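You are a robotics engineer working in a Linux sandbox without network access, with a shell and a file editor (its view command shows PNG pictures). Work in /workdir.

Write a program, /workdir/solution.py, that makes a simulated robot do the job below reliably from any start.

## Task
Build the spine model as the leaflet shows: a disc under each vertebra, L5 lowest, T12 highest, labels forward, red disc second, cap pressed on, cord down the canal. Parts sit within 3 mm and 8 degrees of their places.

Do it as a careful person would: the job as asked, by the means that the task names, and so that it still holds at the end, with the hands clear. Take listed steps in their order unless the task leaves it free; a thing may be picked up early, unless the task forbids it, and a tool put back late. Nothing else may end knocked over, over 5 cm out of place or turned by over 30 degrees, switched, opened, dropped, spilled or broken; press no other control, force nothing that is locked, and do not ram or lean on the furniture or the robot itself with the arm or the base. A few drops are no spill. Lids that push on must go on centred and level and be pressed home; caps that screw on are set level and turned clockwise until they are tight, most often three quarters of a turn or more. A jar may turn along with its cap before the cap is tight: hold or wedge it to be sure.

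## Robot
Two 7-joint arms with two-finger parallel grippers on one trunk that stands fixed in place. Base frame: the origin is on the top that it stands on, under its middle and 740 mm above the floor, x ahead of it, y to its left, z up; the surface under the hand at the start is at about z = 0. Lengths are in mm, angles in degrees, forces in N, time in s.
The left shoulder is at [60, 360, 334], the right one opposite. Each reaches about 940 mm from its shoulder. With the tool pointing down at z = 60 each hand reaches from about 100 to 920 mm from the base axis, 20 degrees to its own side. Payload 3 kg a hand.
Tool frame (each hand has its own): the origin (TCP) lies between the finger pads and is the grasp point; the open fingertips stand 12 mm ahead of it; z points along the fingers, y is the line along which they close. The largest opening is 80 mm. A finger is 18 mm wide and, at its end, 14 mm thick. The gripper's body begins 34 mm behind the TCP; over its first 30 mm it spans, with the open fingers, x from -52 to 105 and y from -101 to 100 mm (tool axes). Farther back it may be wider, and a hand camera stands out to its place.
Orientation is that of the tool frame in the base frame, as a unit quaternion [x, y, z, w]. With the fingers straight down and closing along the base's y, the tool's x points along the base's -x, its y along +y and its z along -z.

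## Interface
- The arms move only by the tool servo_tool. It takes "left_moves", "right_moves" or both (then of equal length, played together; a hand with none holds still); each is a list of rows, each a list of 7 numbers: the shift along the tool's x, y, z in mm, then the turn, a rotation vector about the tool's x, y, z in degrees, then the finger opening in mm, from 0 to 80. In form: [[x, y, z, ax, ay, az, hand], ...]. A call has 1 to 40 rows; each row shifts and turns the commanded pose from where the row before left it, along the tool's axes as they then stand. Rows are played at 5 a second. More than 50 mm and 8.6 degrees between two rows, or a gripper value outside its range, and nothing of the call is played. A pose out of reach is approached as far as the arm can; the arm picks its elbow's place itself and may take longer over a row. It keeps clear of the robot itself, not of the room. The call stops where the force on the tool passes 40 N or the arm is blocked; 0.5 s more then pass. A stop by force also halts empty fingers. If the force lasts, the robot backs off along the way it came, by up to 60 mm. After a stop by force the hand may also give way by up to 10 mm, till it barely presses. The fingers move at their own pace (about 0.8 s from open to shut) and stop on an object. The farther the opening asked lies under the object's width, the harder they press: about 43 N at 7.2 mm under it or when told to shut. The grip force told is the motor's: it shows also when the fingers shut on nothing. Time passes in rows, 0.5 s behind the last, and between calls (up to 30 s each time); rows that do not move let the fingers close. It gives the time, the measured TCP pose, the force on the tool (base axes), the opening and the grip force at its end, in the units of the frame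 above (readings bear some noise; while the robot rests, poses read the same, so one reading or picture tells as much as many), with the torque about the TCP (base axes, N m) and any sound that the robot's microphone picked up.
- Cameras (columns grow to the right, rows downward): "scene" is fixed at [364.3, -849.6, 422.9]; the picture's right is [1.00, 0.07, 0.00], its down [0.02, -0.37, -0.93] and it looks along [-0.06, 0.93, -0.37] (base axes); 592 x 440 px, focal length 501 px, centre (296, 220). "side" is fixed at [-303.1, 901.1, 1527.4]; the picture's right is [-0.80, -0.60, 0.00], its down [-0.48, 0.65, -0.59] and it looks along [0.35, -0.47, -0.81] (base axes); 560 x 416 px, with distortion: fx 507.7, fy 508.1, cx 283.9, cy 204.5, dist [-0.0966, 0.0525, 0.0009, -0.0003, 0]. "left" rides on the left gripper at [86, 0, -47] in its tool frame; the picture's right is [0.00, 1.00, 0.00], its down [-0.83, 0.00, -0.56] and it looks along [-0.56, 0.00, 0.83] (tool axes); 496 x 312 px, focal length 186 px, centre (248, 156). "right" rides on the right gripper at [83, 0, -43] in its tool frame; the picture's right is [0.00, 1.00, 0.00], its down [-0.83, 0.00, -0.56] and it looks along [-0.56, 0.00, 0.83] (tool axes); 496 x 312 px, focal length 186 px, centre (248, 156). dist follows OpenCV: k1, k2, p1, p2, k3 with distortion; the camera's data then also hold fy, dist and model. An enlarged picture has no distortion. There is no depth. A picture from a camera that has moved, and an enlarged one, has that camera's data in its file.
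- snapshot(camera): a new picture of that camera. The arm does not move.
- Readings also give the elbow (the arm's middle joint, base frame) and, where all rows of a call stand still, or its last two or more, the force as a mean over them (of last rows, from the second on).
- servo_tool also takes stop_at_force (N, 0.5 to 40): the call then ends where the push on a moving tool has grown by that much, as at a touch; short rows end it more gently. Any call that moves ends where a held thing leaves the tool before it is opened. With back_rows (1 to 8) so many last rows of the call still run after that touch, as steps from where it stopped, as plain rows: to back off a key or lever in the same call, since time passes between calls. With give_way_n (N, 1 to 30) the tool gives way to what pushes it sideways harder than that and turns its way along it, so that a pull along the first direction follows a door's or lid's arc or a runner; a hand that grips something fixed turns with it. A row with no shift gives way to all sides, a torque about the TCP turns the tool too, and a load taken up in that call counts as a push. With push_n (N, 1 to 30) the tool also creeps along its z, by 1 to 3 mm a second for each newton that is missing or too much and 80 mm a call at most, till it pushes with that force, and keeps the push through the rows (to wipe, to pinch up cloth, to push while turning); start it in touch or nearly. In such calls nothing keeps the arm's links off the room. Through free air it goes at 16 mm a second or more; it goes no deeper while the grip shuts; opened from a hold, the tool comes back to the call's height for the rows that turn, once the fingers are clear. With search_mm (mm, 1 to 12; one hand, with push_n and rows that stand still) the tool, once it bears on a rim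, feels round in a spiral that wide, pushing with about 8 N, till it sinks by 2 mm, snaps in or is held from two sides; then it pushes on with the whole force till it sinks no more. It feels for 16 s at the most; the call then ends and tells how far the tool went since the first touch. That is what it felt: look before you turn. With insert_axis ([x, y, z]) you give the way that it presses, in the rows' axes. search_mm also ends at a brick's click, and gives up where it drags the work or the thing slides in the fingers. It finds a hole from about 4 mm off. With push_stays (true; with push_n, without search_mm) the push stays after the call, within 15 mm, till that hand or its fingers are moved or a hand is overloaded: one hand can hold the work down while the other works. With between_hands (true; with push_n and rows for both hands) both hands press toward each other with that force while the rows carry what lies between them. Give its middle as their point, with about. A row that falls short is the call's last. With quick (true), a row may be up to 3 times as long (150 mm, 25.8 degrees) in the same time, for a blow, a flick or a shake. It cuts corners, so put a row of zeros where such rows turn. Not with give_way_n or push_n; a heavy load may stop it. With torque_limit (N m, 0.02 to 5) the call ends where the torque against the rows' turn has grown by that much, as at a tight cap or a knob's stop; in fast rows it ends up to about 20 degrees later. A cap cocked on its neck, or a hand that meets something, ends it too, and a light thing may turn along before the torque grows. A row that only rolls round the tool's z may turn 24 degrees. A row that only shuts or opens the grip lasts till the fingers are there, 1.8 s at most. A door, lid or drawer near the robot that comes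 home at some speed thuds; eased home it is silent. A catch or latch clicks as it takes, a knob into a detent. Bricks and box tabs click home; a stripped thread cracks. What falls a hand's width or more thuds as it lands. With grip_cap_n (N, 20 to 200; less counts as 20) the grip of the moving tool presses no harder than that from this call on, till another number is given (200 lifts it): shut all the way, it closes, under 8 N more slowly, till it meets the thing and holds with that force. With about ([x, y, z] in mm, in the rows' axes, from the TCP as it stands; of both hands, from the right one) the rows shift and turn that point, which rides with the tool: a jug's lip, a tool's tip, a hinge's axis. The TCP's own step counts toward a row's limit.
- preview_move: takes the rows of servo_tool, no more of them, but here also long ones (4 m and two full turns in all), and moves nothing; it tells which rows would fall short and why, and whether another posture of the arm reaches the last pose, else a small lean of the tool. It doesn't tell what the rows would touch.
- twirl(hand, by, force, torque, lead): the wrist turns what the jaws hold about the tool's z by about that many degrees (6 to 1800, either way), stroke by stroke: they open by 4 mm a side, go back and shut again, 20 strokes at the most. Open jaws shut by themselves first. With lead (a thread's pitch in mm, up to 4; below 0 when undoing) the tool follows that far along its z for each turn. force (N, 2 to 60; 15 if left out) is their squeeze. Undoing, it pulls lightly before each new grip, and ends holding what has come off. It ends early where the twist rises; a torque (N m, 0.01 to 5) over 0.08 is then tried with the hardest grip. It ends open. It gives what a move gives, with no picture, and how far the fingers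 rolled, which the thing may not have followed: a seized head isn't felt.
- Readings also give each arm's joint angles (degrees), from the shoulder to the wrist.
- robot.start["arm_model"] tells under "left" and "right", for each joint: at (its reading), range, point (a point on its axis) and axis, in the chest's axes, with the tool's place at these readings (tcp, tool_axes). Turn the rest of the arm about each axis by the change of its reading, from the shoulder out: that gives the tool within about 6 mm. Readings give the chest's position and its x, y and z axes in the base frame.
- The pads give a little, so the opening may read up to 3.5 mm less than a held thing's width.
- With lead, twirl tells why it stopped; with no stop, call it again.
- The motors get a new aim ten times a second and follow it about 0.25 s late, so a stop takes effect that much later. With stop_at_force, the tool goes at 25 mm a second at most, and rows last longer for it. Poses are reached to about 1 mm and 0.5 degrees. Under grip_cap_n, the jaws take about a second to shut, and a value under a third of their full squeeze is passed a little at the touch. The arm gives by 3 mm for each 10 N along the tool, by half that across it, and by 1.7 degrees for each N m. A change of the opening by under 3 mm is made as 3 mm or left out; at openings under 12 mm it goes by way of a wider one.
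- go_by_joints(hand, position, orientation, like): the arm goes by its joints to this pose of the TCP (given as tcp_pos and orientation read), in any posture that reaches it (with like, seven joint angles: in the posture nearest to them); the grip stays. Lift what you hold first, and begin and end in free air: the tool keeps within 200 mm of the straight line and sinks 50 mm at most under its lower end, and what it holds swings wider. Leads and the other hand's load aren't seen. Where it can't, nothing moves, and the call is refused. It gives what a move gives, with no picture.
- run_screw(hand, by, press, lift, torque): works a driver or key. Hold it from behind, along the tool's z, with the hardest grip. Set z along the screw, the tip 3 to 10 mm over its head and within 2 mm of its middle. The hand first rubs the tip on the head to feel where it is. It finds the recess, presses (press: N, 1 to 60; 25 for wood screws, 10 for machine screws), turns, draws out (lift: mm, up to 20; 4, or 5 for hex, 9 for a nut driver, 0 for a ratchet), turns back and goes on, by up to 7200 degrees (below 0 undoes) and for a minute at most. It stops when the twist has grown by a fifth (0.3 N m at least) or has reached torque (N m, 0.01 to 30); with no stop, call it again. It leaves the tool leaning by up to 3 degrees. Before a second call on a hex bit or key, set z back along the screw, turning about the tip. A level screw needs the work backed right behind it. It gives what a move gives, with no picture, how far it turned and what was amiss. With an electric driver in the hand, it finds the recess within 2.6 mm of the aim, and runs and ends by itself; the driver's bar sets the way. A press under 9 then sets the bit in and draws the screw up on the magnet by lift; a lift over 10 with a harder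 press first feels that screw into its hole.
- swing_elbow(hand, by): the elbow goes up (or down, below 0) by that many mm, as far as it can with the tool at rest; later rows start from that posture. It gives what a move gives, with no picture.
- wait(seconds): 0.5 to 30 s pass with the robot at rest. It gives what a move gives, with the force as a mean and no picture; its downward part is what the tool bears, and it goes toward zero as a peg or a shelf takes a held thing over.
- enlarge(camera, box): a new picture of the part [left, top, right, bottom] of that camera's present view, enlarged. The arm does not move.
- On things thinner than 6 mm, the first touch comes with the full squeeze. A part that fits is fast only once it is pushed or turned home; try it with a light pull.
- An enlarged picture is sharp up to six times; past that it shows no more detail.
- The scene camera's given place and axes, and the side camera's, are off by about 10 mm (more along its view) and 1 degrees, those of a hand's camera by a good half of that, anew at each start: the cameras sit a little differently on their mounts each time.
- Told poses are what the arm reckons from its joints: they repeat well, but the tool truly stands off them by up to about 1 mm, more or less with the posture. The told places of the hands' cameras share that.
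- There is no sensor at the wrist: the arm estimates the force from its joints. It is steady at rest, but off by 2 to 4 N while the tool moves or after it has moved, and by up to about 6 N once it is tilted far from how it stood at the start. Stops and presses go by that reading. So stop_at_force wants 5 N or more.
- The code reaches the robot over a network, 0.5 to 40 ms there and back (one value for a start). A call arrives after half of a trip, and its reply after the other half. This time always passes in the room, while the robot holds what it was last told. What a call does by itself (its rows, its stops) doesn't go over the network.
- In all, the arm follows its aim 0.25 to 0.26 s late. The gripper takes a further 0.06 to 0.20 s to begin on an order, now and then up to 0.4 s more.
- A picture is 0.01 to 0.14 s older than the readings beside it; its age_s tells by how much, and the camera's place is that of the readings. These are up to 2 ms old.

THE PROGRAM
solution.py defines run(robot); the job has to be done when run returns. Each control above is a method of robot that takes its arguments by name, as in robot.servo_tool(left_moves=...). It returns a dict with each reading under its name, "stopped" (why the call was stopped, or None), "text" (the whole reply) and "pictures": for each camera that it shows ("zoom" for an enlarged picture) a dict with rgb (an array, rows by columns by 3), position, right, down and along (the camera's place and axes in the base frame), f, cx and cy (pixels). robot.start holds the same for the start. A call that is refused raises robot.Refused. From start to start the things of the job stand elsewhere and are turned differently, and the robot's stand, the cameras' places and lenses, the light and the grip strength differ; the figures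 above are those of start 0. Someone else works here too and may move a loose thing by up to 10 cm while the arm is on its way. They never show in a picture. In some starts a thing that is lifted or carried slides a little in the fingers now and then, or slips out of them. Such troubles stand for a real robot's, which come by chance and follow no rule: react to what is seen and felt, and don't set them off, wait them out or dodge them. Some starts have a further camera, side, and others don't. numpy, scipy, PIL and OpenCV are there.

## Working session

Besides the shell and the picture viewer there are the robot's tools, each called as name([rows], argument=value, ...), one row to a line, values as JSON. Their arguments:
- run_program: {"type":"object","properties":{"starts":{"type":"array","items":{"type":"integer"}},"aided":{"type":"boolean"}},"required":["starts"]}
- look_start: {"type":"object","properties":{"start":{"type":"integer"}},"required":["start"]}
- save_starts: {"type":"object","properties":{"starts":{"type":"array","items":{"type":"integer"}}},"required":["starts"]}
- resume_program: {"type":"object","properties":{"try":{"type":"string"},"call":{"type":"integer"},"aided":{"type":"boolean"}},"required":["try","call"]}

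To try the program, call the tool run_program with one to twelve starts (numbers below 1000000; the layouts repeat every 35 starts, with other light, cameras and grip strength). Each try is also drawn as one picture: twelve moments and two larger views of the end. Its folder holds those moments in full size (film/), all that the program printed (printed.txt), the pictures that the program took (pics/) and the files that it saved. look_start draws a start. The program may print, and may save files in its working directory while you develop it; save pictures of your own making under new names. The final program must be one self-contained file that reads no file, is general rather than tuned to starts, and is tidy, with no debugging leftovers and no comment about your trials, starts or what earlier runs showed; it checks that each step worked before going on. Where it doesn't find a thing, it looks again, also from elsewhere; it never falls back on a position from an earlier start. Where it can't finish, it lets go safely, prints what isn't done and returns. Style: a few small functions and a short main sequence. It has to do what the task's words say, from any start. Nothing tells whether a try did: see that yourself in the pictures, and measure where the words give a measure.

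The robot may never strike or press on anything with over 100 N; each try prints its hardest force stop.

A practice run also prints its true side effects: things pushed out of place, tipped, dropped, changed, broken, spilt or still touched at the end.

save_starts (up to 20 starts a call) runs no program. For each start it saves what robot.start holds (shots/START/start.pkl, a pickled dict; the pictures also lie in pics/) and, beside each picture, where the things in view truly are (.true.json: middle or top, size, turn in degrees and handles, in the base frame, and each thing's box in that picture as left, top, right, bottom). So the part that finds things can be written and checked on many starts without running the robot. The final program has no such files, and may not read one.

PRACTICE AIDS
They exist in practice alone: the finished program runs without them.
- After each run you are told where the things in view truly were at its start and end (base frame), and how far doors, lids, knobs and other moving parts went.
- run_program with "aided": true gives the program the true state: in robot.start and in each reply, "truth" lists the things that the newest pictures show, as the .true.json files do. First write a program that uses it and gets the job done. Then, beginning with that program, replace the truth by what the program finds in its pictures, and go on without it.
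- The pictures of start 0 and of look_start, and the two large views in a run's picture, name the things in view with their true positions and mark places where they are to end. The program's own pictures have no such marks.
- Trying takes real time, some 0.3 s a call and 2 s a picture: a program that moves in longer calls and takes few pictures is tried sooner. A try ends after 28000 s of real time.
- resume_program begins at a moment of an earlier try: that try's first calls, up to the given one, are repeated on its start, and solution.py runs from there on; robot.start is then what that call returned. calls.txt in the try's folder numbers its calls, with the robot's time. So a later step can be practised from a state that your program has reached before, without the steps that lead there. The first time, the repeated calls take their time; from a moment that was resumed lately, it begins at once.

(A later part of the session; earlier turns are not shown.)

```bash
cd /workdir && cat src/d_pic.py
```

```text
# ---------------------------------------------------------------- pictures

# Hue, its tolerance and the least saturation of each colour.
COLOURS = {'purple': (277, 30, 0.25), 'blue': (216, 14, 0.45), 'green': (133, 28, 0.3), 'yellow': (49, 14, 0.55),
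           'orange': (25, 10, 0.58), 'red': (0, 15, 0.45), 'sky': (194, 18, 0.1), 'cream': (45, 25, 0.05)}
LEVELS = {'L5': 'purple', 'L4': 'blue', 'L3': 'green', 'L2': 'yellow', 'L1': 'orange', 'T12': 'red'}


def told_pose(data):
    T = pose(data['position'])
    T[:3, :3] = Rotation.from_matrix(np.column_stack([data['right'], data['down'], data['along']])).as_matrix()
    return T


class Picture:
    def __init__(self, data, fix=np.eye(4), white=1):
        self.rgb = np.minimum((data['rgb'] + 1.0) / white, 256 / np.max(white)).astype(np.float32)
        self.f, self.centre = data['f'], np.array([data['cx'], data['cy']])
        self.told = told_pose(data)
        self.pose = self.told @ fix

    def pixels(self, points):
        p = apply(inv(self.pose), points)
        return self.centre + self.f * p[..., :2] / np.maximum(p[..., 2:], 1)

    def colours(self, points):
        """The colour seen at each point of a grid of points; black outside the picture."""
        return cv2.remap(self.rgb, (self.pixels(points) - 0.5).astype(np.float32), None, cv2.INTER_LINEAR)

    def raised(self, T, by):
        """The pose, moved along the line of sight till it lies so much higher."""
        sight = (self.pose - T)[:3, 3]
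        return shifted(T, sight * by / sight[2])

    def without_greys(self):
        tints = copy(self)
        tints.rgb = self.rgb - self.rgb.min(2, keepdims=True) + 1
        return tints


def coloured(rgb, colour, pale=1):
    hue, tolerance, least = COLOURS[colour]
    h, s, v = cv2.split(cv2.cvtColor(rgb, cv2.COLOR_RGB2HSV))
    return (np.abs((h - hue + 180) % 360 - 180) < tolerance) & (s > least * pale) & (v > 25)


class Plan:
    """What a picture shows on the x-y plane of a pose, as a square map around the pose's origin."""

    def __init__(self, picture, T, half, mm):
        steps = np.arange(-half, half + mm / 2, mm)
        self.mm = mm
        self.points = apply(T, np.stack([*np.meshgrid(steps, steps), np.zeros((len(steps),) * 2)], -1))
        self.rgb = picture.colours(self.points)
        self.value = self.rgb.max(2)

    def ring(self, inner, outer):
        n = int(outer / self.mm)
        r = np.hypot(*np.mgrid[-n:n + 1, -n:n + 1]) * self.mm
        return ((r >= inner) & (r <= outer)).astype(np.uint8)

    def mean(self, values, inner, outer):
        """The mean of a map over a ring around each of its points."""
        ring = self.ring(inner, outer)
        return cv2.filter2D(values.astype(np.float32), -1, ring / ring.sum(), borderType=cv2.BORDER_CONSTANT)

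    def tinted(self):
        return np.ptp(self.rgb, axis=2) > 10 + 0.12 * self.value

    def busy(self):
        """Where something stands or an edge runs: anything but a plain grey surface."""
        shade = ndimage.gaussian_filter(np.log(self.value + 30), 1)
        steep = cv2.morphologyEx(shade, cv2.MORPH_GRADIENT, np.ones((3, 3))) > 0.2
        return steep | self.tinted() | (self.value < 0.3 * np.median(self.value))

    def blobs(self, mask, least, most, seeds=True):
        """The points of each patch of the mask whose area lies between the bounds and that holds a seed."""
        labels, _ = ndimage.label(mask)
        areas = np.bincount(labels.ravel()) * self.mm ** 2
        return [self.points[labels == k] for k in np.unique(labels[mask & seeds]) if least < areas[k] < most]


def pose_along(points):
    """The level pose in the middle of the points, with its x along their greatest spread."""
    return flat(points.mean(0), bearing(np.linalg.eigh(np.cov(points[:, :2].T))[1][:, 1]))


# ---------------------------------------------------------------- fitting outlines
# An outline is an array (n, 2, 3): points, and level normals that lead from the plain side of the edge to the other.

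def oval(a, b, z=0):
    angle = np.linspace(0, 2 * np.pi, 72, endpoint=False)
    normals = np.column_stack([np.cos(angle), np.sin(angle), 0 * angle])
    stretched = normals * (a, b, 0)
    return np.stack([stretched / norm(stretched)[:, None] * (a, b, 0) + z * UP, normals], 1)


def line(a, b, n):
    normal = np.cross(UP, np.subtract(b, a))
    return np.stack(np.broadcast_arrays(np.linspace(a, b, n + 2)[1:-1], normal / norm(normal)), 1)


def box(a, b):
    corners = np.array([(a, b, 0), (-a, b, 0), (-a, -b, 0), (a, -b, 0), (a, b, 0)])
    return np.vstack([line(p, q, int(1.6 * norm(q - p))) for p, q in zip(corners, corners[1:])])


def inward(outline):
    return outline * [[1], [-1]]


def silhouette(rings, eye):
    """The outline that a pile of level ovals shows to an eye above it."""
    ovals = np.array([oval(*ring) for ring in rings])
    rays = ovals[:, :, 0] - eye
    outermost = np.argmax((rays * ovals[:, :, 1]).sum(-1) / -rays[..., 2], 0)
    return ovals[outermost, np.arange(len(outermost))]


def edges(picture, T, outline, reach):
    """The outline's points that have an edge within reach, and for each the first clear one along its normal."""
    points, normals = outline[:, :1], outline[:, 1:]
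    pixel = norm((picture.pose - T)[:3, 3]) / picture.f
    blur = max(0.7 * pixel, reach / 12)
    steps = np.arange(-reach - 2 * blur, reach + 2 * blur, blur / 4)
    strips = [picture.colours(apply(T, points + steps[:, None] * normals + k * blur * np.cross(UP, normals)))
              for k in (-2, -1, 0, 1, 2)]
    slope = norm(ndimage.gaussian_filter1d(np.log(np.mean(strips, 0) + 30), 4, axis=1, order=1))
    peak = (slope > np.roll(slope, 1, 1)) & (slope >= np.roll(slope, -1, 1)) & (np.abs(steps) <= reach)
    clear = peak & (slope > np.maximum(0.008, 0.45 * (slope * peak).max(1, keepdims=True)))
    found = clear.any(1) & (np.min(strips, (0, 2, 3)) > 0)
    return outline[found], (points[:, 0] + steps[clear.argmax(1), None] * normals[:, 0])[found]


def tamed(misses):
    """Misses over 1 count for little more than 1."""
    return misses / (1 + misses ** 2) ** 0.4


def fit(pictures, T, outline_for, play, reaches=(2.5, 1.2, 0.7)):
    """The pose near T that lays an outline on the pictures' edges, and the share of the outline that then lies on one.

    outline_for gives the outline for an eye at a place in the thing's frame; play tells how far each of the
    pose's three shifts and three turns may be off.
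    """
    change = np.zeros(6)
    for reach in reaches:
        now, matches, count = T @ pose(change[:3], change[3:]), [], 0
        for picture in pictures:
            whole = outline_for(apply(inv(now), picture.pose[:3, 3]))
            outline, seen = edges(picture, now, whole, reach)
            at, along = (picture.pixels(apply(now, seen + k * np.cross(UP, outline[:, 1]))) for k in (0, 1))
            across = (along - at)[:, ::-1] * (1, -1) / norm(along - at)[:, None] ** 2
            matches.append((picture, outline[:, 0], at, across))
            count += len(whole)

        def misses(x):
            moved = T @ pose(x[:3], x[3:])
            return np.concatenate([((picture.pixels(apply(moved, points)) - at) * across).sum(1)
                                   for picture, points, at, across in matches]) * 5 / reach
        change = least_squares(lambda x: np.append(2 * x / play, tamed(misses(x))), change, ftol=1e-4).x
    return T @ pose(change[:3], change[3:]), np.sum(np.abs(misses(change)) < 2) / count


def best_fit(pictures, guesses, outline_for, reaches):
    """The fit from the first guess (a pose and its play), unless it is poor and that from another one is clearly better."""
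    first, share = fit(pictures, guesses[0][0], outline_for, guesses[0][1], reaches)
    others = [fit(pictures, T, outline_for, play, reaches) for T, play in guesses[1:] if share < 0.75]
    return max((other for other in others if other[1] > share + 0.1), key=lambda other: other[1], default=(first, share))
```

```bash
cd /workdir && cat src/e_parts.py
```

```text
# ---------------------------------------------------------------- the parts

HOLE, ROD, STRIP = box(5.2, 3.2), box(4.8, 2.85), box(64.5, 9.3)
STRIP_PLACE = np.array([0, -40, 12])       # the middle of the colour strip, from the rod's foot
CANAL_Y, CANAL_TOP = 27.5, 300
TRAY_FLOOR, BASE_TOP, RIM = 4, 12, 13


@dataclass(eq=False)
class Grasp:
    pose: np.ndarray     # the tool's pose in the part's frame
    width: float         # the part's width there; 0 stands for shut fingers that only drag or push it
    cost: float          # how unwelcome it is
    serves: bool         # whether the part can be mounted or set upright in it, and not just moved

    def on(self, T):
        return (T if self.width else levelled(T)) @ self.pose


def pinch(corner, heading, tilt):
    """The tool's pose with the lowest edge of the fingertips at the given place."""
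    return tool(corner, heading, tilt) @ pose((9 * min(1, tilt / 20), 0, -12))


DRAGS = [Grasp(pinch((0, 0, 0), heading, tilt), 0, 8 + abs(tilt - TILT) / 30, False)
         for tilt in (TILT, 47, 17, 55, 62, 0) for heading in range(0, 360, 20)]


def grid(xs, ys, z):
    return np.stack(np.broadcast_arrays(*np.meshgrid(xs, ys), z), -1)


def holes(picture, around, half, z):
    """Rough poses of the small dark oblongs that lie in a bright face."""
    plan = Plan(picture, pose((*around[:2], z)), half, 0.7)
    value = cv2.blur(plan.value, (3, 3))
    dark = plan.value < 0.7 * cv2.morphologyEx(value, cv2.MORPH_CLOSE, plan.ring(0, 5))
    framed = plan.mean(value, 0, 2.5) < 0.75 * cv2.erode(value, plan.ring(8, 11))
    return [pose_along(blob) for blob in plan.blobs(dark, 20, 100, framed)]


class Part:
    """A part's frame lies in the middle of its top; x runs along its hole, y to the spine's back."""
    side = 'right'                   # the arm that handles it
    eye = (0, 0, 0)                  # the point over which the camera stands to look at it
    balls = [(0, 0, -8, 22)]
    core, radius = (0, 0, 0), 31     # what a picture of its outline takes in
    details = [(core, radius)]       # the close-ups that tell how it lies in the fingers
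    middle, span = (0, 0, 0), 55     # what a picture of all of it and of the fingers' places takes in
    share = 0.35                     # so much of its outline has to be seen to know it
    play, slide = (2, 2, 4, 3, 3, 5), (1, 1, 4, 3, 3, 5)       # how far its pose may be off, lying and held
    reaches = (3.5, 1.5, 0.8)        # how far its edges are looked for in each round of measuring it where it lies
    clearance = 7                    # the fingers open so much wider than it is
    turns = range(0, 360, 45)        # the ways round in which it may be mounted
    headroom = 22                    # it is brought in this far over its entry
    toppled = None                   # the same part, lying on its side
    release = None                   # if it lies wrongly: the tool's pose over a free place that sets it upright

    def see(self, picture, around, half):
        """Level poses of every part of this kind that the picture shows near a place, the surest first."""
        fits = []
        for T in self.spot(picture, around, half):
            raised = [(picture.raised(T, rise), (4, 4, 8, 8, 8, 8)) for rise in (-3, 5, 12, 20) if picture.pose[2, 3] < 300]
            fits.append(best_fit([picture], [(T, (4, 4, 1.5, 1, 1, 8)), *raised], self.face, (4, 2, 1.5)))
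        return [levelled(T) for T, share in sorted(fits, key=lambda f: -f[1]) if share > self.share]

    def measure(self, pictures, T):
        """Its pose as two close pictures show it, and whether that is sure."""
        T, share = best_fit(pictures, [(T, self.play), *self.propped(pictures[0], T)], self.face, self.reaches)
        note('pick', T[:3, 3], turn_of(flat((0, 0, 0), -bearing(T[:, 0])) @ T)[:2], bearing(T[:, 0]), share, true_miss(self, T))  #D
        return self.settled(T), share > 0.53

    def settled(self, T):
        """The measured pose, laid level on the table, the tray's floor or the stand's base if it nearly lies so."""
        floor = min((0, TRAY_FLOOR, BASE_TOP), key=lambda z: abs(z + self.lying - T[2, 3]))
        rise = T[2, 3] - floor - self.lying
        return shifted(levelled(T), -0.75 * rise * UP) if abs(rise) < 3 and lean(T) < 4 else T

    def propped(self, picture, T):
        """Rough poses, with their play, in which it may lie on something or lean against it."""
        tilts = [(0, 0, 0), *oval(18, 18)[::12, 0], *oval(36, 36)[::9, 0]]
        return [(picture.raised(T, rise) @ pose(turn=tilt), (4, 4, 10, 15, 15, 15)) for rise in (2, 12) for tilt in tilts]

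    def turned_like(self, T, other):
        return T

    def slid(self, picture, T):
        """Rough poses to which it may have slid in the fingers."""
        return [T @ pose(-depth * UP) for depth in (3, 6, 9)]

    def entry(self, stand, turn):
        return stand @ flat((ROD_TOP + self.height) * UP, turn)

    def travel(self):
        """How far under its entry it is led: to just over its place, or as far as the hand passes the rod."""
        return min(76, ROD_TOP + self.height - self.top - 3)

    def sits(self, picture, stand):
        """Whether the picture shows it in its place."""
        place = stand @ pose(self.top * UP)
        seen, share = fit([picture], place, self.outline, (0.5, 0.5, 10, 0.01, 0.01, 2), (3, 1.5, 1))
        note('seat', (inv(place) @ seen)[:3, 3], share, self.has_colour(picture, seen))  #D
        return self.has_colour(picture, seen) and share > 0.25 and abs(seen[2, 3] - self.top) < 5

    def out_of_sight(self, T, held):
        """The tool's pose, turned so that the held part leaves the view straight down free."""
        return T


class Disc(Part):
    height = lying = 10
    turns = (0, 180)
    rings = [(21.8, 15.7, 0), (23, 16.5, -5), (21.8, 15.7, -10)]

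    def __init__(self, name, colour):
        self.name, self.colour = name, colour
        self.grasps = []
        for heading, skew, tilt in itertools.product((90, 270, 0, 180), (0, -12, 12, -28, 28), (TILT, 47, 15)):
            turned = flat((0, 0, 0), heading + skew)
            self.grasps.append(Grasp(turned @ pinch((2, 0, -8.6), 0, tilt), 2 * norm(turned[:2, 1] * self.rings[1][:2]),
                                     abs(skew) / 7 + (tilt != TILT), tilt == TILT))
        self.grasps += DRAGS

    def spot(self, picture, around, half):
        return [T for T in holes(picture, around, half, 13) if self.has_colour(picture, T)]

    def turned_like(self, T, other):
        return min((T @ flat((0, 0, 0), turn) for turn in self.turns), key=lambda U: norm(turn_of(inv(other) @ U)))

    def slid(self, picture, T):
        found = [hole for depth in (0, 5) for hole in holes(picture, T[:3, 3], 22, T[2, 3] - depth)]
        return super().slid(picture, T) + [hole @ flat((0, 0, 0), 180 * (hole[:, 0] @ T[:, 0] < 0)) for hole in found]

    def has_colour(self, picture, T):
        return coloured(picture.colours(apply(T, oval(14, 11)[None, :, 0])), self.colour).mean() > 0.5

    def sits(self, picture, stand):
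        return self.has_colour(picture, stand @ pose(self.top * UP))

    def face(self, eye):
        return np.vstack([oval(*self.rings[0]), HOLE])

    def outline(self, eye):
        return np.vstack([silhouette(self.rings, eye), HOLE])


class Vertebra(Disc):
    height = lying = 24
    side, middle, span, clearance, turns = 'left', (0, 22, 0), 64, 12, (0,)
    balls = VERTEBRA

    def __init__(self, name, colour):
        self.name, self.colour = name, colour
        level = list(LEVELS).index(name)
        a, b = 25.5 - 1.17 * level, 17.65 - 0.51 * level
        self.rings = [(a, b, 0), (a, b, -self.height)]
        self.grasps = []
        for heading, tilt in itertools.product((90, 270), (TILT, 43, 17, 0)):
            cost = abs(tilt - TILT) / 17 + 2 * (tilt > TILT)
            for skew in (0, -20, 20):
                width = 2 * norm(flat((0, 0, 0), skew)[:2, 0] * (a, b))
                self.grasps.append(Grasp(tool((0, 0, 5 if tilt > TILT else 1.5), heading + skew, tilt), width,
                                         cost + abs(skew) / 5, tilt in (TILT, 17)))
            if tilt <= TILT:
                self.grasps.append(Grasp(tool((0, 58, 0), heading, tilt), 9, cost + 1, False))
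        self.grasps += DRAGS
        self.toppled, self.flipped = ToppledVertebra(name, colour), copy(self)
        self.flipped.grasps = [replace(grasp, serves=False) for grasp in self.grasps if grasp.pose[1, 3] < 20]
        self.flipped.grasps.append(Grasp(tool((0, 68, -12), 90, 57), 11, 0, True))
        self.flipped.release = tool((0, 0, 98), 0, -72)

    def upside_down(self, pictures, T):
        """Whether the arch, which belongs to the upper half, lies deep: two views of it agree at its depth."""
        def agreement(depth):
            arch = apply(T, grid(np.arange(-30, 31), np.arange(22, 70), -depth))
            return np.corrcoef([np.ptp(picture.colours(arch), axis=2).ravel() for picture in pictures])[0, 1]
        note('depth', max(range(30), key=agreement), max(map(agreement, range(30))))  #D
        return max(range(30), key=agreement) > self.height / 2

    def spot(self, picture, around, half):
        found = []
        for hole, flip in itertools.product(holes(picture, around, half, 28), (0, 180)):
            points = apply(hole @ flat((0, 0, 0), flip), grid(np.arange(-18, 19), np.arange(55, 75), -8))
            tip = points[coloured(picture.colours(points), self.colour)]
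            if len(tip) > 25:
                T = flat(hole[:3, 3], bearing(tip.mean(0) - hole[:3, 3]) - 90)
                arch = picture.colours(apply(T, grid((-12, -10, 10, 12), (22, 26, 30), -5)))
                found += [T] * bool(coloured(arch, 'cream').mean() > 0.5)
        return found

    def has_colour(self, picture, T):
        return coloured(picture.colours(apply(T, grid(np.arange(-9, 10), np.arange(58, 72), -8))), self.colour).sum() > 20

    sits = Part.sits

    def outline(self, eye):
        return np.vstack([silhouette(self.rings, eye), self.face(eye)])

    def out_of_sight(self, T, held):
        process_ahead = held[0, 1] > 0
        return shifted(T @ pose(turn=(0, 10 - (180 - lean(T)), 0)), 15 * UP) if process_ahead else T


class ToppledVertebra(Part):
    """A vertebra on its side, to be pushed over. Its frame lies at the height of the push, and x runs along its faces."""
    lying, span = 44, 70
    grasps = [Grasp(flat((0, 0, 0), side) @ pinch((38, 0, 0), skew, tilt), 0, abs(skew) / 20, False)
              for side in (90, 270) for skew in (0, -30, 30, -60, 60, -90, 90) for tilt in (TILT, 0)]

    def __init__(self, name, colour):
        self.name, self.colour = name, colour

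    def see(self, picture, around, half):
        plan = Plan(picture, pose((*around[:2], self.lying)), half + 40, 1)
        tip = ndimage.binary_opening(coloured(plan.rgb, self.colour), plan.ring(0, 3))
        return [pose_along(blob) for blob in plan.blobs(plan.tinted(), 1000, 4500, tip)]

    turns, turned_like = Disc.turns, Disc.turned_like

    def measure(self, pictures, T):
        return T, True


class Cap(Part):
    height = lying = 24
    name, share, clearance, play = 'the cap', 0.6, 10, (2, 2, 3, 0.5, 0.5, 0.1)
    top, slide = 329, (1, 1, 3, 0.5, 0.5, 0.1)
    rings = [(10.9, 10.9, 0), (13.4, 13.4, -4.5), (13.4, 13.4, -24)]
    grasps = [Grasp(pinch((2, 0, -10), heading, tilt), 27, tilt != TILT, tilt == TILT)
              for heading, tilt in itertools.product(range(0, 360, 20), (TILT, 47, 15))] + DRAGS

    def spot(self, picture, around, half):
        plan = Plan(picture, pose((*around[:2], 26)), half, 1)
        shade = np.log(plan.value + 20)
        rim = plan.mean(shade, 14, 16) - plan.mean(shade, 11, 13)
        dark = cv2.dilate(cv2.blur(plan.value, (3, 3)), plan.ring(0, 8)) < 0.7 * plan.mean(plan.value, 20, 45)
        grey = plan.mean(plan.tinted() | (plan.value == 0), 0, 14) < 0.1
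        return [pose(p) for p in plan.points[(rim == ndimage.maximum_filter(rim, 9)) & (rim > 0.15) & dark & grey]]

    def face(self, eye):
        return inward(silhouette(self.rings, eye))

    outline = face

    def has_colour(self, picture, T):
        inside, outside = (np.median(picture.colours(apply(T, oval(r, r)[None, :, 0]))) for r in (8, 20))
        return inside < 0.7 * outside


class Cord(Part):
    """Its frame lies at its tip, and y runs to its head."""
    name, middle, radius, span, share, clearance, play = 'the cord', (0, 85, 0), 105, 115, 0.5, 16, (2, 0.1, 4, 1, 0.01, 5)
    length, lying, headroom, top, slide = 186, 14, 55, 317, (2, 0.01, 8, 4, 0.01, 5)
    details, reaches = [((0, 30, 0), 7), ((0, 80, 0), 7)], (5, 3, 2.2)
    core, eye, balls = middle, (40, 85, 0), [(0, y, 0, 14) for y in range(10, 186, 24)]
    grasps = [Grasp(pinch((0, 110, -depth), 90, tilt), 10, abs(tilt - TILT) / 10 + 2 * (depth < 11), True)
              for tilt in (TILT, 45, 20) for depth in (11, 6.5)]

    def spot(self, picture, around, half):
        plan = Plan(picture, pose((*around[:2], 18)), half + 90, 1)
        found = []
        for blob in plan.blobs(coloured(plan.rgb, 'yellow'), 1400, 3000):
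            T = pose_along(blob) @ flat((0, 0, 0), 90)
            y = apply(inv(T), blob)[:, 1]
            if y.max() > -y.min():
                T, y = T @ flat((0, 0, 0), 180), -y
            found += [T @ pose((0, (y.max() + y.min() - self.length) / 2, 0))] * bool(abs(np.ptp(y) - self.length) < 18)
        return found

    def propped(self, picture, T):
        middle = T @ pose(self.middle)
        return [(picture.raised(middle, rise) @ pose(turn=(slope, 0, 0)) @ inv(pose(self.middle)), (4, 0.1, 10, 5, 0.01, 5))
                for rise in (-8, 0) for slope in (-5, 1, 6)]

    def face(self, eye):
        return np.vstack([line((-5, 18, 0), (-5, 160, 0), 50), line((5, 160, 0), (5, 18, 0), 50)])

    def outline(self, eye):
        return np.vstack([line((-x, y - 1.6 * x, 0), (-x, y + 1.6 * x, 0), 25) for x in (-5, 5) for (_, y, _), _ in self.details])

    def entry(self, stand, turn):
        return stand @ flat((0, CANAL_Y, CANAL_TOP), turn) @ pose(turn=(90, 0, 0))

    def travel(self):
        return 55

    def sits(self, picture, stand):
        place = stand @ pose((0, CANAL_Y, self.top))
        head = [(8.5, 8.5, 0), (10, 10, -2), (10, 10, -14)]
        seen, share = fit([picture], place, lambda eye: silhouette(head, eye), (0.5, 0.5, 10, 0.01, 0.01, 0.01), (3, 1.5, 1))
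        note('seat', (inv(place) @ seen)[:3, 3], share)  #D
        yellow = coloured(picture.colours(apply(seen, oval(6, 6)[None, :, 0])), 'yellow').mean()
        return yellow > 0.7 and share > 0.25 and abs(seen[2, 3] - self.top) < 5


def spot_stand(picture, around, half):
    """The pose of the rod's foot, told from the colour strip on the stand's base, or None."""
    plan = Plan(picture, pose((*around[:2], STRIP_PLACE[2])), half + 80, 2)
    shares = [np.sqrt(np.abs(plan.mean(coloured(plan.rgb, colour, 0.6), 0, 10))) for colour in LEVELS.values()]
    best, strip = 2.2, None
    for yaw in range(0, 360, 3):
        steps = np.outer(2.5 - np.arange(6), flat((0, 0, 0), yaw)[1::-1, 0]) * 21.3 / plan.mm
        score = sum(np.roll(share, step, (0, 1)) for share, step in zip(shares, steps.round().astype(int)))
        if score.max() > best:
            best, strip = score.max(), flat(plan.points.reshape(-1, 3)[score.argmax()], yaw)
    if strip is not None:
        strip = fit([picture.without_greys()], strip, lambda eye: STRIP, (5, 5, 0.01, 0.001, 0.001, 5), (5, 3, 1.5))[0]
        return flat(apply(strip, -STRIP_PLACE) * (1, 1, 0), bearing(strip[:, 0]))


def spot_leaflet(picture, middle):
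    """The pose of the middle of the leaflet's lower edge: the sharpest long step from dark to bright behind the tray."""
    def step(T):
        shade = np.log(picture.colours(apply(T, grid((-14, -9, -4, 4, 9, 14), np.arange(-150, 150, 10), 0))).mean(2) + 30)
        return np.quantile(shade[:, 3:].min(1) - shade[:, :3].max(1), 0.3)
    return max((flat((x, middle + 300, 0), yaw) for x in range(350, 540, 3) for yaw in range(-14, 15, 2)), key=step)


def spot_heaps(picture):
    """The middle and radius of each coloured thing on the table that is too large to be a part."""
    plan = Plan(picture, pose((*picture.pose[:2, 3], 25)), 320, 4)
    mask = ndimage.binary_opening(plan.tinted(), plan.ring(0, 45))
    return [(blob[:, :2].mean(0), plan.mm * np.sqrt(len(blob) / np.pi)) for blob in plan.blobs(mask, 8000, 50000)]
```

```bash
cd /workdir && cat src/f_job.py
```

```text
# ---------------------------------------------------------------- finding and taking

HOVER = 45
TURNS = sorted(range(-150, 181, 30), key=abs)
# Where the tool stands, from a part, to calibrate its camera: offset, heading and tilt.
VIEWS = [((0, -120, 280), 0, TILT), ((0, 0, 110), 55, TILT), ((0, 0, 110), 55, 55), ((20, 0, 100), 0, 10),
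         ((0, 0, 100), -55, 8), ((0, 0, 110), -55, 55), ((-20, 0, 110), 0, 52), ((0, 0, 60), 0, TILT),
         ((60, -50, 60), 0, TILT), ((60, 50, 60), 0, TILT), ((0, 120, 280), 0, TILT), ((50, -90, 280), 0, TILT)]


def set_white(arm):
    """Takes the camera's colour cast from the grey table under it."""
    arm.white = 1
    rgb = Plan(arm.picture(), pose(arm.camera(arm.T)[:3, 3] * (1, 1, 0) - (80, 0, 0)), 180, 4).rgb.reshape(-1, 3)
    arm.white = np.median(rgb / rgb[:, 1:2], 0)


def park(arm):
    """Brings the arm home, in a posture that leaves the other arm room at the rod."""
    arm.begin([arm.home()])
    if arm.room.stand is not None:
        q, least = arm.postures([arm.home()])
        q = np.vstack([arm.q, q[least > min(2 * EASY, least.max() - 1)]])
        rod = apply(arm.room.stand, [(0, 0, 250), (0, 0, 550)])
        room = np.minimum((to_segment(arm.chain.balls(q), *rod) - arm.chain.radii).min(1), 190)
        best = np.argmax(room - 0.05 * norm(q - arm.q))
        if room[best] > room[0] + 8:
            arm.swing(q[best])
            note('park', arm.side, room[0], room[best], arm.q)  #D


def find_stand(arm):
    room = arm.room
    for x, y in itertools.product((310, 250, 380), (0, 110, -90)):
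        view = tool((x, room.middle + y, FLY_Z + 20), 0, TILT)
        if arm.spare([view]) > 0 and arm.move(view):
            below = arm.camera(view)[:3, 3] * (1, 1, 0)
            stand = spot_stand(arm.picture(below, 200), below, 220)
            if stand is not None and arm.spare([arm.eye_over(view, stand[:3, 3])]) > 0:
                arm.move(arm.eye_over(view, stand[:3, 3]))
                stand = spot_stand(arm.picture(stand[:3, 3], 110), stand[:3, 3], 60)
            if stand is not None:
                room.stand = stand
                note('stand', stand[:2, 3], bearing(stand[:, 0]))  #D
                return park(arm)
    raise Trouble('the stand is not to be seen')


def sightings(arm, part, picture, around, half):
    """How the part lies, upright or toppled by a fall, and the poses in which the picture shows it so."""
    for lie in filter(None, (part, part.name in arm.room.fallen and part.toppled)):
        found = [T for T in lie.see(picture, around, half) if arm.room.on_table(apply(T, lie.core))]
        if found:
            return lie, found
    return part, []


def find(arm, part):
    """How such a part lies and its pose, looked for tile by tile from high up, first where it was last seen."""
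    room = arm.room
    tray = np.array([300, room.middle + 310 * arm.sign, 15])
    near = room.seen.get(part.name, tray)
    tiles = grid(np.arange(-2, 3) * 120, np.arange(-3, 2) * 180 * arm.sign, 0).reshape(-1, 3) + tray
    for x, y, z in ((0, 0, 0), (-30, -200, 0), (-80, -400, 30), (60, 100, 0)):
        view = shifted(arm.home(), (x, y * arm.sign, z))
        if y and arm.spare([view]) < 0:
            continue
        arm.begin([view])
        for tile in [near, *sorted(tiles, key=lambda tile: norm(tile - near))]:
            picture = arm.picture(tile, 115)
            lie, found = sightings(arm, part, picture, tile, 160)
            if found:
                T = min(found, key=lambda T: norm(T[:3, 3] - near) // 25)
                higher = picture.raised(T, BASE_TOP + lie.lying - T[2, 3])
                return lie, higher if room.over_base(apply(higher, lie.core)) else T
    raise Astray(f'the {arm.side} camera does not see {part.name}')


def calibrate(arm, part):
    """Finds how the camera truly sits on the hand from views of one part; tells whether the views agree."""
    arm.camera_fix = np.eye(4)
    T, views = find(arm, part)[1], []
    points = part.face(None)[::6, 0]

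    def misses(x):
        for picture, _ in views:
            picture.pose = picture.told @ pose(x[:3], x[3:6])
        moved = apply(T @ pose(x[6:9], x[9:]), points)
        return np.concatenate([x / (8, 8, 8, 0.6, 0.6, 0.6, 20, 20, 5, 2, 2, 5)] + [
            np.ravel(picture.pixels(moved) - seen) * picture.pose[2, 3] / picture.f / 0.5 for picture, seen in views])

    x = np.zeros(12)
    for offset, heading, tilt in VIEWS:
        now = T @ pose(x[6:9], x[9:])
        view = tool(now[:3, 3] + offset, heading, tilt)
        if arm.spare([view, arm.home()]) > 5 and arm.move(view):
            picture = arm.picture(now[:3, 3], 42)
            for hole in holes(picture, now[:3, 3], 30, now[2, 3]):
                seen, share = fit([picture], shifted(now, (hole - now)[:3, 3]), part.face, (3, 3, 8, 1, 1, 3))
                if share > 0.6:
                    views.append((picture, picture.pixels(apply(seen, points))))
                    x = least_squares(misses, x).x
                    arm.camera_fix = pose(x[:3], x[3:6])
    note('calibrated', arm.side, len(views), x[:6], (T @ pose(x[6:9], x[9:]))[:3, 3], x[9:], misses(x)[12:].std() * 0.5)  #D
    park(arm)
    return len(views) >= 7 and misses(x)[12:].std() < 1.8


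def table_route(arm, part, T, grasp):
    """By way of a look down at the part to the grasp."""
    goal = grasp.on(T)
    hover = shifted(goal, HOVER * UP)
    short = max(0, lean(goal) + TILT - 180)        # by so many degrees the camera looks back toward the fingers
    look = arm.eye_over(shifted(hover, short * UP), apply(T, part.eye) + 2.3 * short * goal[:3, 0])
    return [look, hover, goal]


def rod_route(arm, part, turn, held):
    """By way of a look straight down at the rod to the part's entry and its release."""
    stand = arm.room.stand
    entry = part.entry(stand, turn) @ inv(held)
    above = shifted(entry, part.headroom * UP)
    look = above if isinstance(part, Cord) else arm.eye_over(part.out_of_sight(above, held), stand[:3, 3])
    return [shifted(look, 30 * UP), look, above, entry, shifted(entry, -part.travel() * UP)]


def best_turn(arm, part, held):
    """The way round in which the arm most easily mounts the part as it is held, and that ease."""
    eases = {}
    for turn in sorted(part.turns, key=lambda turn: norm(turn_of(inv(arm.T) @ rod_route(arm, part, turn, held)[0]))):
        eases[turn] = arm.ease(rod_route(arm, part, turn, held), at_rod=True)
        if eases[turn] >= EASY:
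            break
    return max(eases.items(), key=lambda item: item[1])


def clutter(picture, goal, width):
    """How much of the open fingers' places is taken by a tray's rim or by another part."""
    plan = Plan(picture, flat((*goal[:2, 3], max(RIM, goal[2, 3] - 8)), bearing(goal[:, 1])), 48, 0.5)
    x, y, z = np.moveaxis(apply(inv(goal), plan.points), -1, 0)
    taken = plan.busy() if apply(goal, (-9, 0, 12))[2] < RIM else plan.tinted()
    bounds = width / 2 + np.linspace(1 + picture.pose[2, 3] / 150, 17, 6)
    strips = np.digitize(y, np.append(-bounds[::-1], bounds)) * (np.abs(x) < 11) * (z < 14)
    outward = [[5, 4, 3, 2, 1], [7, 8, 9, 10, 11]]
    shares = ndimage.sum(taken, strips, outward) / np.maximum(1, ndimage.sum(strips > 0, strips, outward))
    return np.maximum(0, shares - np.array([0.45, 0.1, 0.1, 0.15, 0.4])).sum()       # its own shadow lies in the first strip


def grasp_cost(picture, overview, T, grasp):
    """How unwelcome the grasp is, given what lies under the fingers and under the lowest point of the hand."""
    goal = grasp.on(T)
    lowest = apply(goal, grid((-9, 9), (-grasp.width / 2 - 12, grasp.width / 2 + 12), 12))[..., 2].min()
    cost = grasp.cost + 3 * (lowest < TRAY_FLOOR + 1) + 10 * max(0, 1 - lowest)
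    if grasp.width:
        cost += 35 * clutter(picture, goal, grasp.width)
    heel = min((apply(goal, ball[:3]) - ball[3] * UP for ball in BODY), key=lambda point: point[2])
    if heel[2] < 29:
        plan = Plan(overview, pose((*heel[:2], 24)), 20, 2)
        cost += 10 * max(0, BASE_TOP - heel[2])
        cost += 8 * ((plan.tinted() | (plan.value < 0.35 * np.median(overview.rgb[::8, ::8]))).mean() > 0.12)
    return cost


def service(arm, part, grasp):
    """How easily the arm goes on with the part in this grasp; below 0 if it cannot."""
    if not grasp.serves:
        return -1
    return min(EASY, best_turn(arm, part, inv(grasp.pose))[1]) if part.release is None else EASY


def choose_grasp(arm, part, T, costs):
    """The best grasp of the part where it lies; one that only moves it, if need be."""
    best, best_merit = None, -np.inf
    for grasp in sorted(costs, key=costs.get):
        if EASY - costs[grasp] - 7 * (not grasp.serves) <= best_merit:
            continue
        ease = min(EASY, arm.ease(table_route(arm, part, T, grasp)))
        if ease > 0:
            onward = service(arm, part, grasp)
            merit = ease - costs[grasp] - ((EASY - onward) / 2 if onward > 0 else 7)
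            if merit > best_merit:
                best, best_merit = (grasp, onward > 0), merit
    if not best:
        raise Astray(f'the {arm.side} arm does not reach {part.name}')
    note('grasp', part.name, type(part).__name__[:3], T[:3, 3], bearing(T[:, 0]), best_merit, best[1], costs[best[0]], describe(best[0].pose), best[0].width)  #D
    return best


def look_closely(arm, part, lie, T, grasp):
    """Measures the part from straight above and from over the grasp.

    Gives how it lies, its pose, whether that is sure, and the first picture.
    """
    middle, hover = apply(T, lie.middle), shifted(grasp.on(T), HOVER * UP)
    picture = arm.picture(middle, lie.span)
    lie, found = sightings(arm, part, picture, middle, 40)
    found = [seen for seen in found if norm((apply(seen, lie.middle) - middle)[:2]) < (25 if lie is part else 50)]
    if not found:
        raise Trouble(f'{part.name} is no longer where it was')
    T = lie.settled(lie.turned_like(found[0], T))
    arm.opening = grasp.width + lie.clearance if grasp.width else 80
    arm.move(hover, step=12)
    T, sure = lie.measure([picture, arm.picture(apply(T, lie.core), lie.radius)], T)
    if isinstance(lie, Vertebra): lie.upside_down([picture, arm.picture(middle, lie.span)], T)  #D
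    if isinstance(lie, Vertebra) and part.name in arm.room.fallen:
        lie = part.flipped if part.upside_down([picture, arm.picture(middle, lie.span)], T) else part
    return lie, T, sure, picture


def approach(arm, part, lie, T, overview, failed):
    """Brings the hand over the part, choosing the grasp anew after each closer look.

    Gives how the part lies, its pose, the grasp and whether that serves. The grasp is entered in failed till it has worked.
    """
    picture, chosen, sure = overview, None, True
    for looks in range(6):
        arm.room.seen[part.name] = apply(T, lie.middle)
        tried = [grasp for grasp, where in failed if norm((where - T)[:2, 3]) < 12]
        doubt = 3 * sum(grasp.width > 0 for grasp in tried) + 25 * (not sure)
        costs = {grasp: grasp_cost(picture, overview, T, grasp) + 9 * tried.count(grasp) + doubt * (grasp.width > 0)
                 - 1.5 * looks ** 2 * (grasp is chosen) for grasp in lie.grasps}
        before, (chosen, serves) = chosen, choose_grasp(arm, lie, T, costs)
        arm.way_down = table_route(arm, lie, T, chosen)
        failed.append((chosen, T))
        if chosen is before and close(arm.T, arm.way_down[1], 15, 15):
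            return lie, T, chosen, serves
        arm.opening = 80
        arm.begin(arm.way_down)
        lie, T, sure, picture = look_closely(arm, part, lie, T, chosen)
        failed.pop()
    raise Trouble(f'the looks at {part.name} do not agree')


def pick(arm, part, T, grasp):
    """Comes down on the part, grips it and lifts it."""
    goal = grasp.on(T)
    arm.move(shifted(goal, (HOVER - 5) * UP), goal, step=3, touch=9)
    if not close(arm.T, goal, 3, 3):
        note('stopped at', (arm.T - goal)[:3, 3])  #D
        raise Trouble(f'the fingers did not get down to {part.name}')
    held = inv(arm.T) @ T
    arm.grip(0)
    note('grip', arm.width, grasp.width, (arm.T - goal)[:3, 3], 'margin', arm.margin(arm.q[None], False))  #D
    if abs(arm.width - grasp.width + 1.5) > 4.5:
        arm.grip(grasp.width + 8)
        raise Trouble(f'the grip on {part.name} is wrong')
    arm.hold(part, held)
    arm.rise(HOVER + 10, step=15)


def drag(arm, part, T, grasp, picture):
    """Draws a part that the fingers cannot get round into the open, with the shut fingers on its top."""
    T, goal, slope = levelled(T), grasp.on(T), lean(T)
    plan = Plan(picture, T, 100, 1)
    near = apply(inv(T), plan.points)[..., :2]
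    itself = [norm(near / part.rings[1][:2]) < 1.45] + [norm(near - ball[:2]) < ball[3] + 12 for ball in part.balls[1:]]
    others = np.vstack([plan.points[0], *plan.blobs(plan.busy() & ~np.any(itself, 0), 100, np.inf)])
    posture = arm.trace(arm.q[None], [arm.T, goal], False)[1]

    def merit(shift):
        room = np.array([min(40, norm(others - T[:3, 3] - k * shift).min()) for k in np.linspace(0, 1, 4)])
        margin = arm.trace(posture, [shifted(goal, shift)], False)[0][0]
        off_stand = min(150, norm((shifted(T, shift) - arm.room.stand)[:2, 3]))
        return margin > 0, room.min() > 20, room.sum() + 3 * min(margin, 45) + 4 * off_stand

    shift = max(np.vstack([oval(length, length)[::3, 0] for length in (24, 40)]), key=merit)
    arm.opening = 0
    arm.move(shifted(goal, HOVER * UP), step=12)
    arm.rise(-HOVER - 4, step=1.5, touch=6)
    note('drag', (arm.T - goal)[:3, 3], arm.force, shift)  #D
    if (arm.T - goal)[2, 3] > 4 + slope / 4:
        raise Trouble(f'the fingers did not get down to {part.name}')
    step = arm.T[:3, :3].T @ shift / 10
    arm.rows([[*step, 0, 0, 0]] * 10, push_n=6, stop_at_force=20, insert_axis=(-arm.T[2, :3]).tolist())
    note('dragged', (arm.T - goal)[:3, 3], arm.force, true_miss(part, T))  #D
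    arm.rise(HOVER, step=15)


def tip_over(arm, T, grasp):
    """Sweeps the shut fingers through the upper half of a vertebra that stands on its side."""
    goal = grasp.on(T)
    arm.grip(0)
    arm.move(shifted(goal, 30 * UP), goal, shifted(goal, (T - goal)[:3, 3] * (1.4, 1.4, 0)), step=4, touch=12)
    arm.rise(HOVER, step=15)


def free_places(arm, radius):
    """Places on the table or the tray with nothing on them, the nearest to the arm's home first."""
    room, picture = arm.room, arm.picture()
    plan = Plan(picture, pose((380, room.middle + 200 * arm.sign, 2)), 400, 2.5)
    clear = ndimage.distance_transform_edt(~plan.busy()) * plan.mm
    places, clear = plan.points[::12, ::12].reshape(-1, 3), clear[::12, ::12].ravel()
    good = (clear > radius) & (np.abs(places[:, 0] - 410) < 140) & (np.abs(places[:, 1] - room.middle) < 450)
    return sorted(places[good], key=lambda place: norm(place - (380, room.middle + 280 * arm.sign, 0)))


def set_down(arm):
    """Lowers the held part till it touches, and lets it go."""
    route = arm.way_down
    arm.begin([shifted(route[1], 30 * UP), route[2]])
    arm.move(shifted(route[2], 20 * UP), step=15)
    arm.rise(-24, step=1.5, touch=7)
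    arm.room.seen[arm.part.name] = apply(arm.T @ arm.load, arm.part.middle)
    arm.grip(arm.width + 11)
    arm.move(route[1])


def turning_route(arm, part, grasp, places):
    """A route that lays the held part on a free place, turned so that it can be taken there in a grasp that serves."""
    wanted = max((g for g in part.grasps if g.cost < 1.5), key=lambda g: service(arm, part, g) - 2 * g.cost)
    yaw = bearing((arm.T @ arm.load)[:, 0])
    for place, turn in itertools.product(places[:60:2], TURNS):
        T = flat(place + part.lying * UP, yaw + turn) @ pose(-np.array(part.middle))
        route = table_route(arm, part, T, replace(grasp, pose=inv(arm.load)))
        if arm.ease(table_route(arm, part, T, wanted)) > EASY and arm.ease(route) > EASY / 2:
            note('set down', place, yaw + turn, len(places))  #D
            return route
    raise Trouble(f'there is no free place to turn {part.name} on')


def righting_route(arm, part, places):
    """A route that ends over a free place, with the held part turned so far that it comes to rest upright."""
    for place, turn in itertools.product(places[:60:2], TURNS):
        route = [flat(place + height * UP, turn) @ part.release for height in (HOVER + 30, HOVER, 0)]
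        if arm.ease(route) > EASY:
            note('set down righting', place, turn, len(places))  #D
            return route
    raise Trouble(f'there is no free place to set {part.name} upright on')


def take(arm, part, failed):
    """Ends with the part held so that it can be mounted; first frees it, turns it or sets it upright as need be."""
    for _ in range(6):
        arm.opening = 80
        lie, T = find(arm, part)
        overview, places = arm.picture(apply(T, lie.middle), 115), free_places(arm, part.span - 6)
        lie, T, grasp, serves = approach(arm, part, lie, lie.settled(T), overview, failed)
        if isinstance(lie, ToppledVertebra):
            tip_over(arm, T, grasp)
        elif not grasp.width:
            drag(arm, lie, T, grasp, overview)
        else:
            pick(arm, lie, T, grasp)
            failed.pop()
            if serves and lie is part:
                return
            arm.way_down = righting_route(arm, lie, places) if serves else turning_route(arm, lie, grasp, places)
            set_down(arm)
    raise Trouble(f'{part.name} could not be taken the right way round')
```

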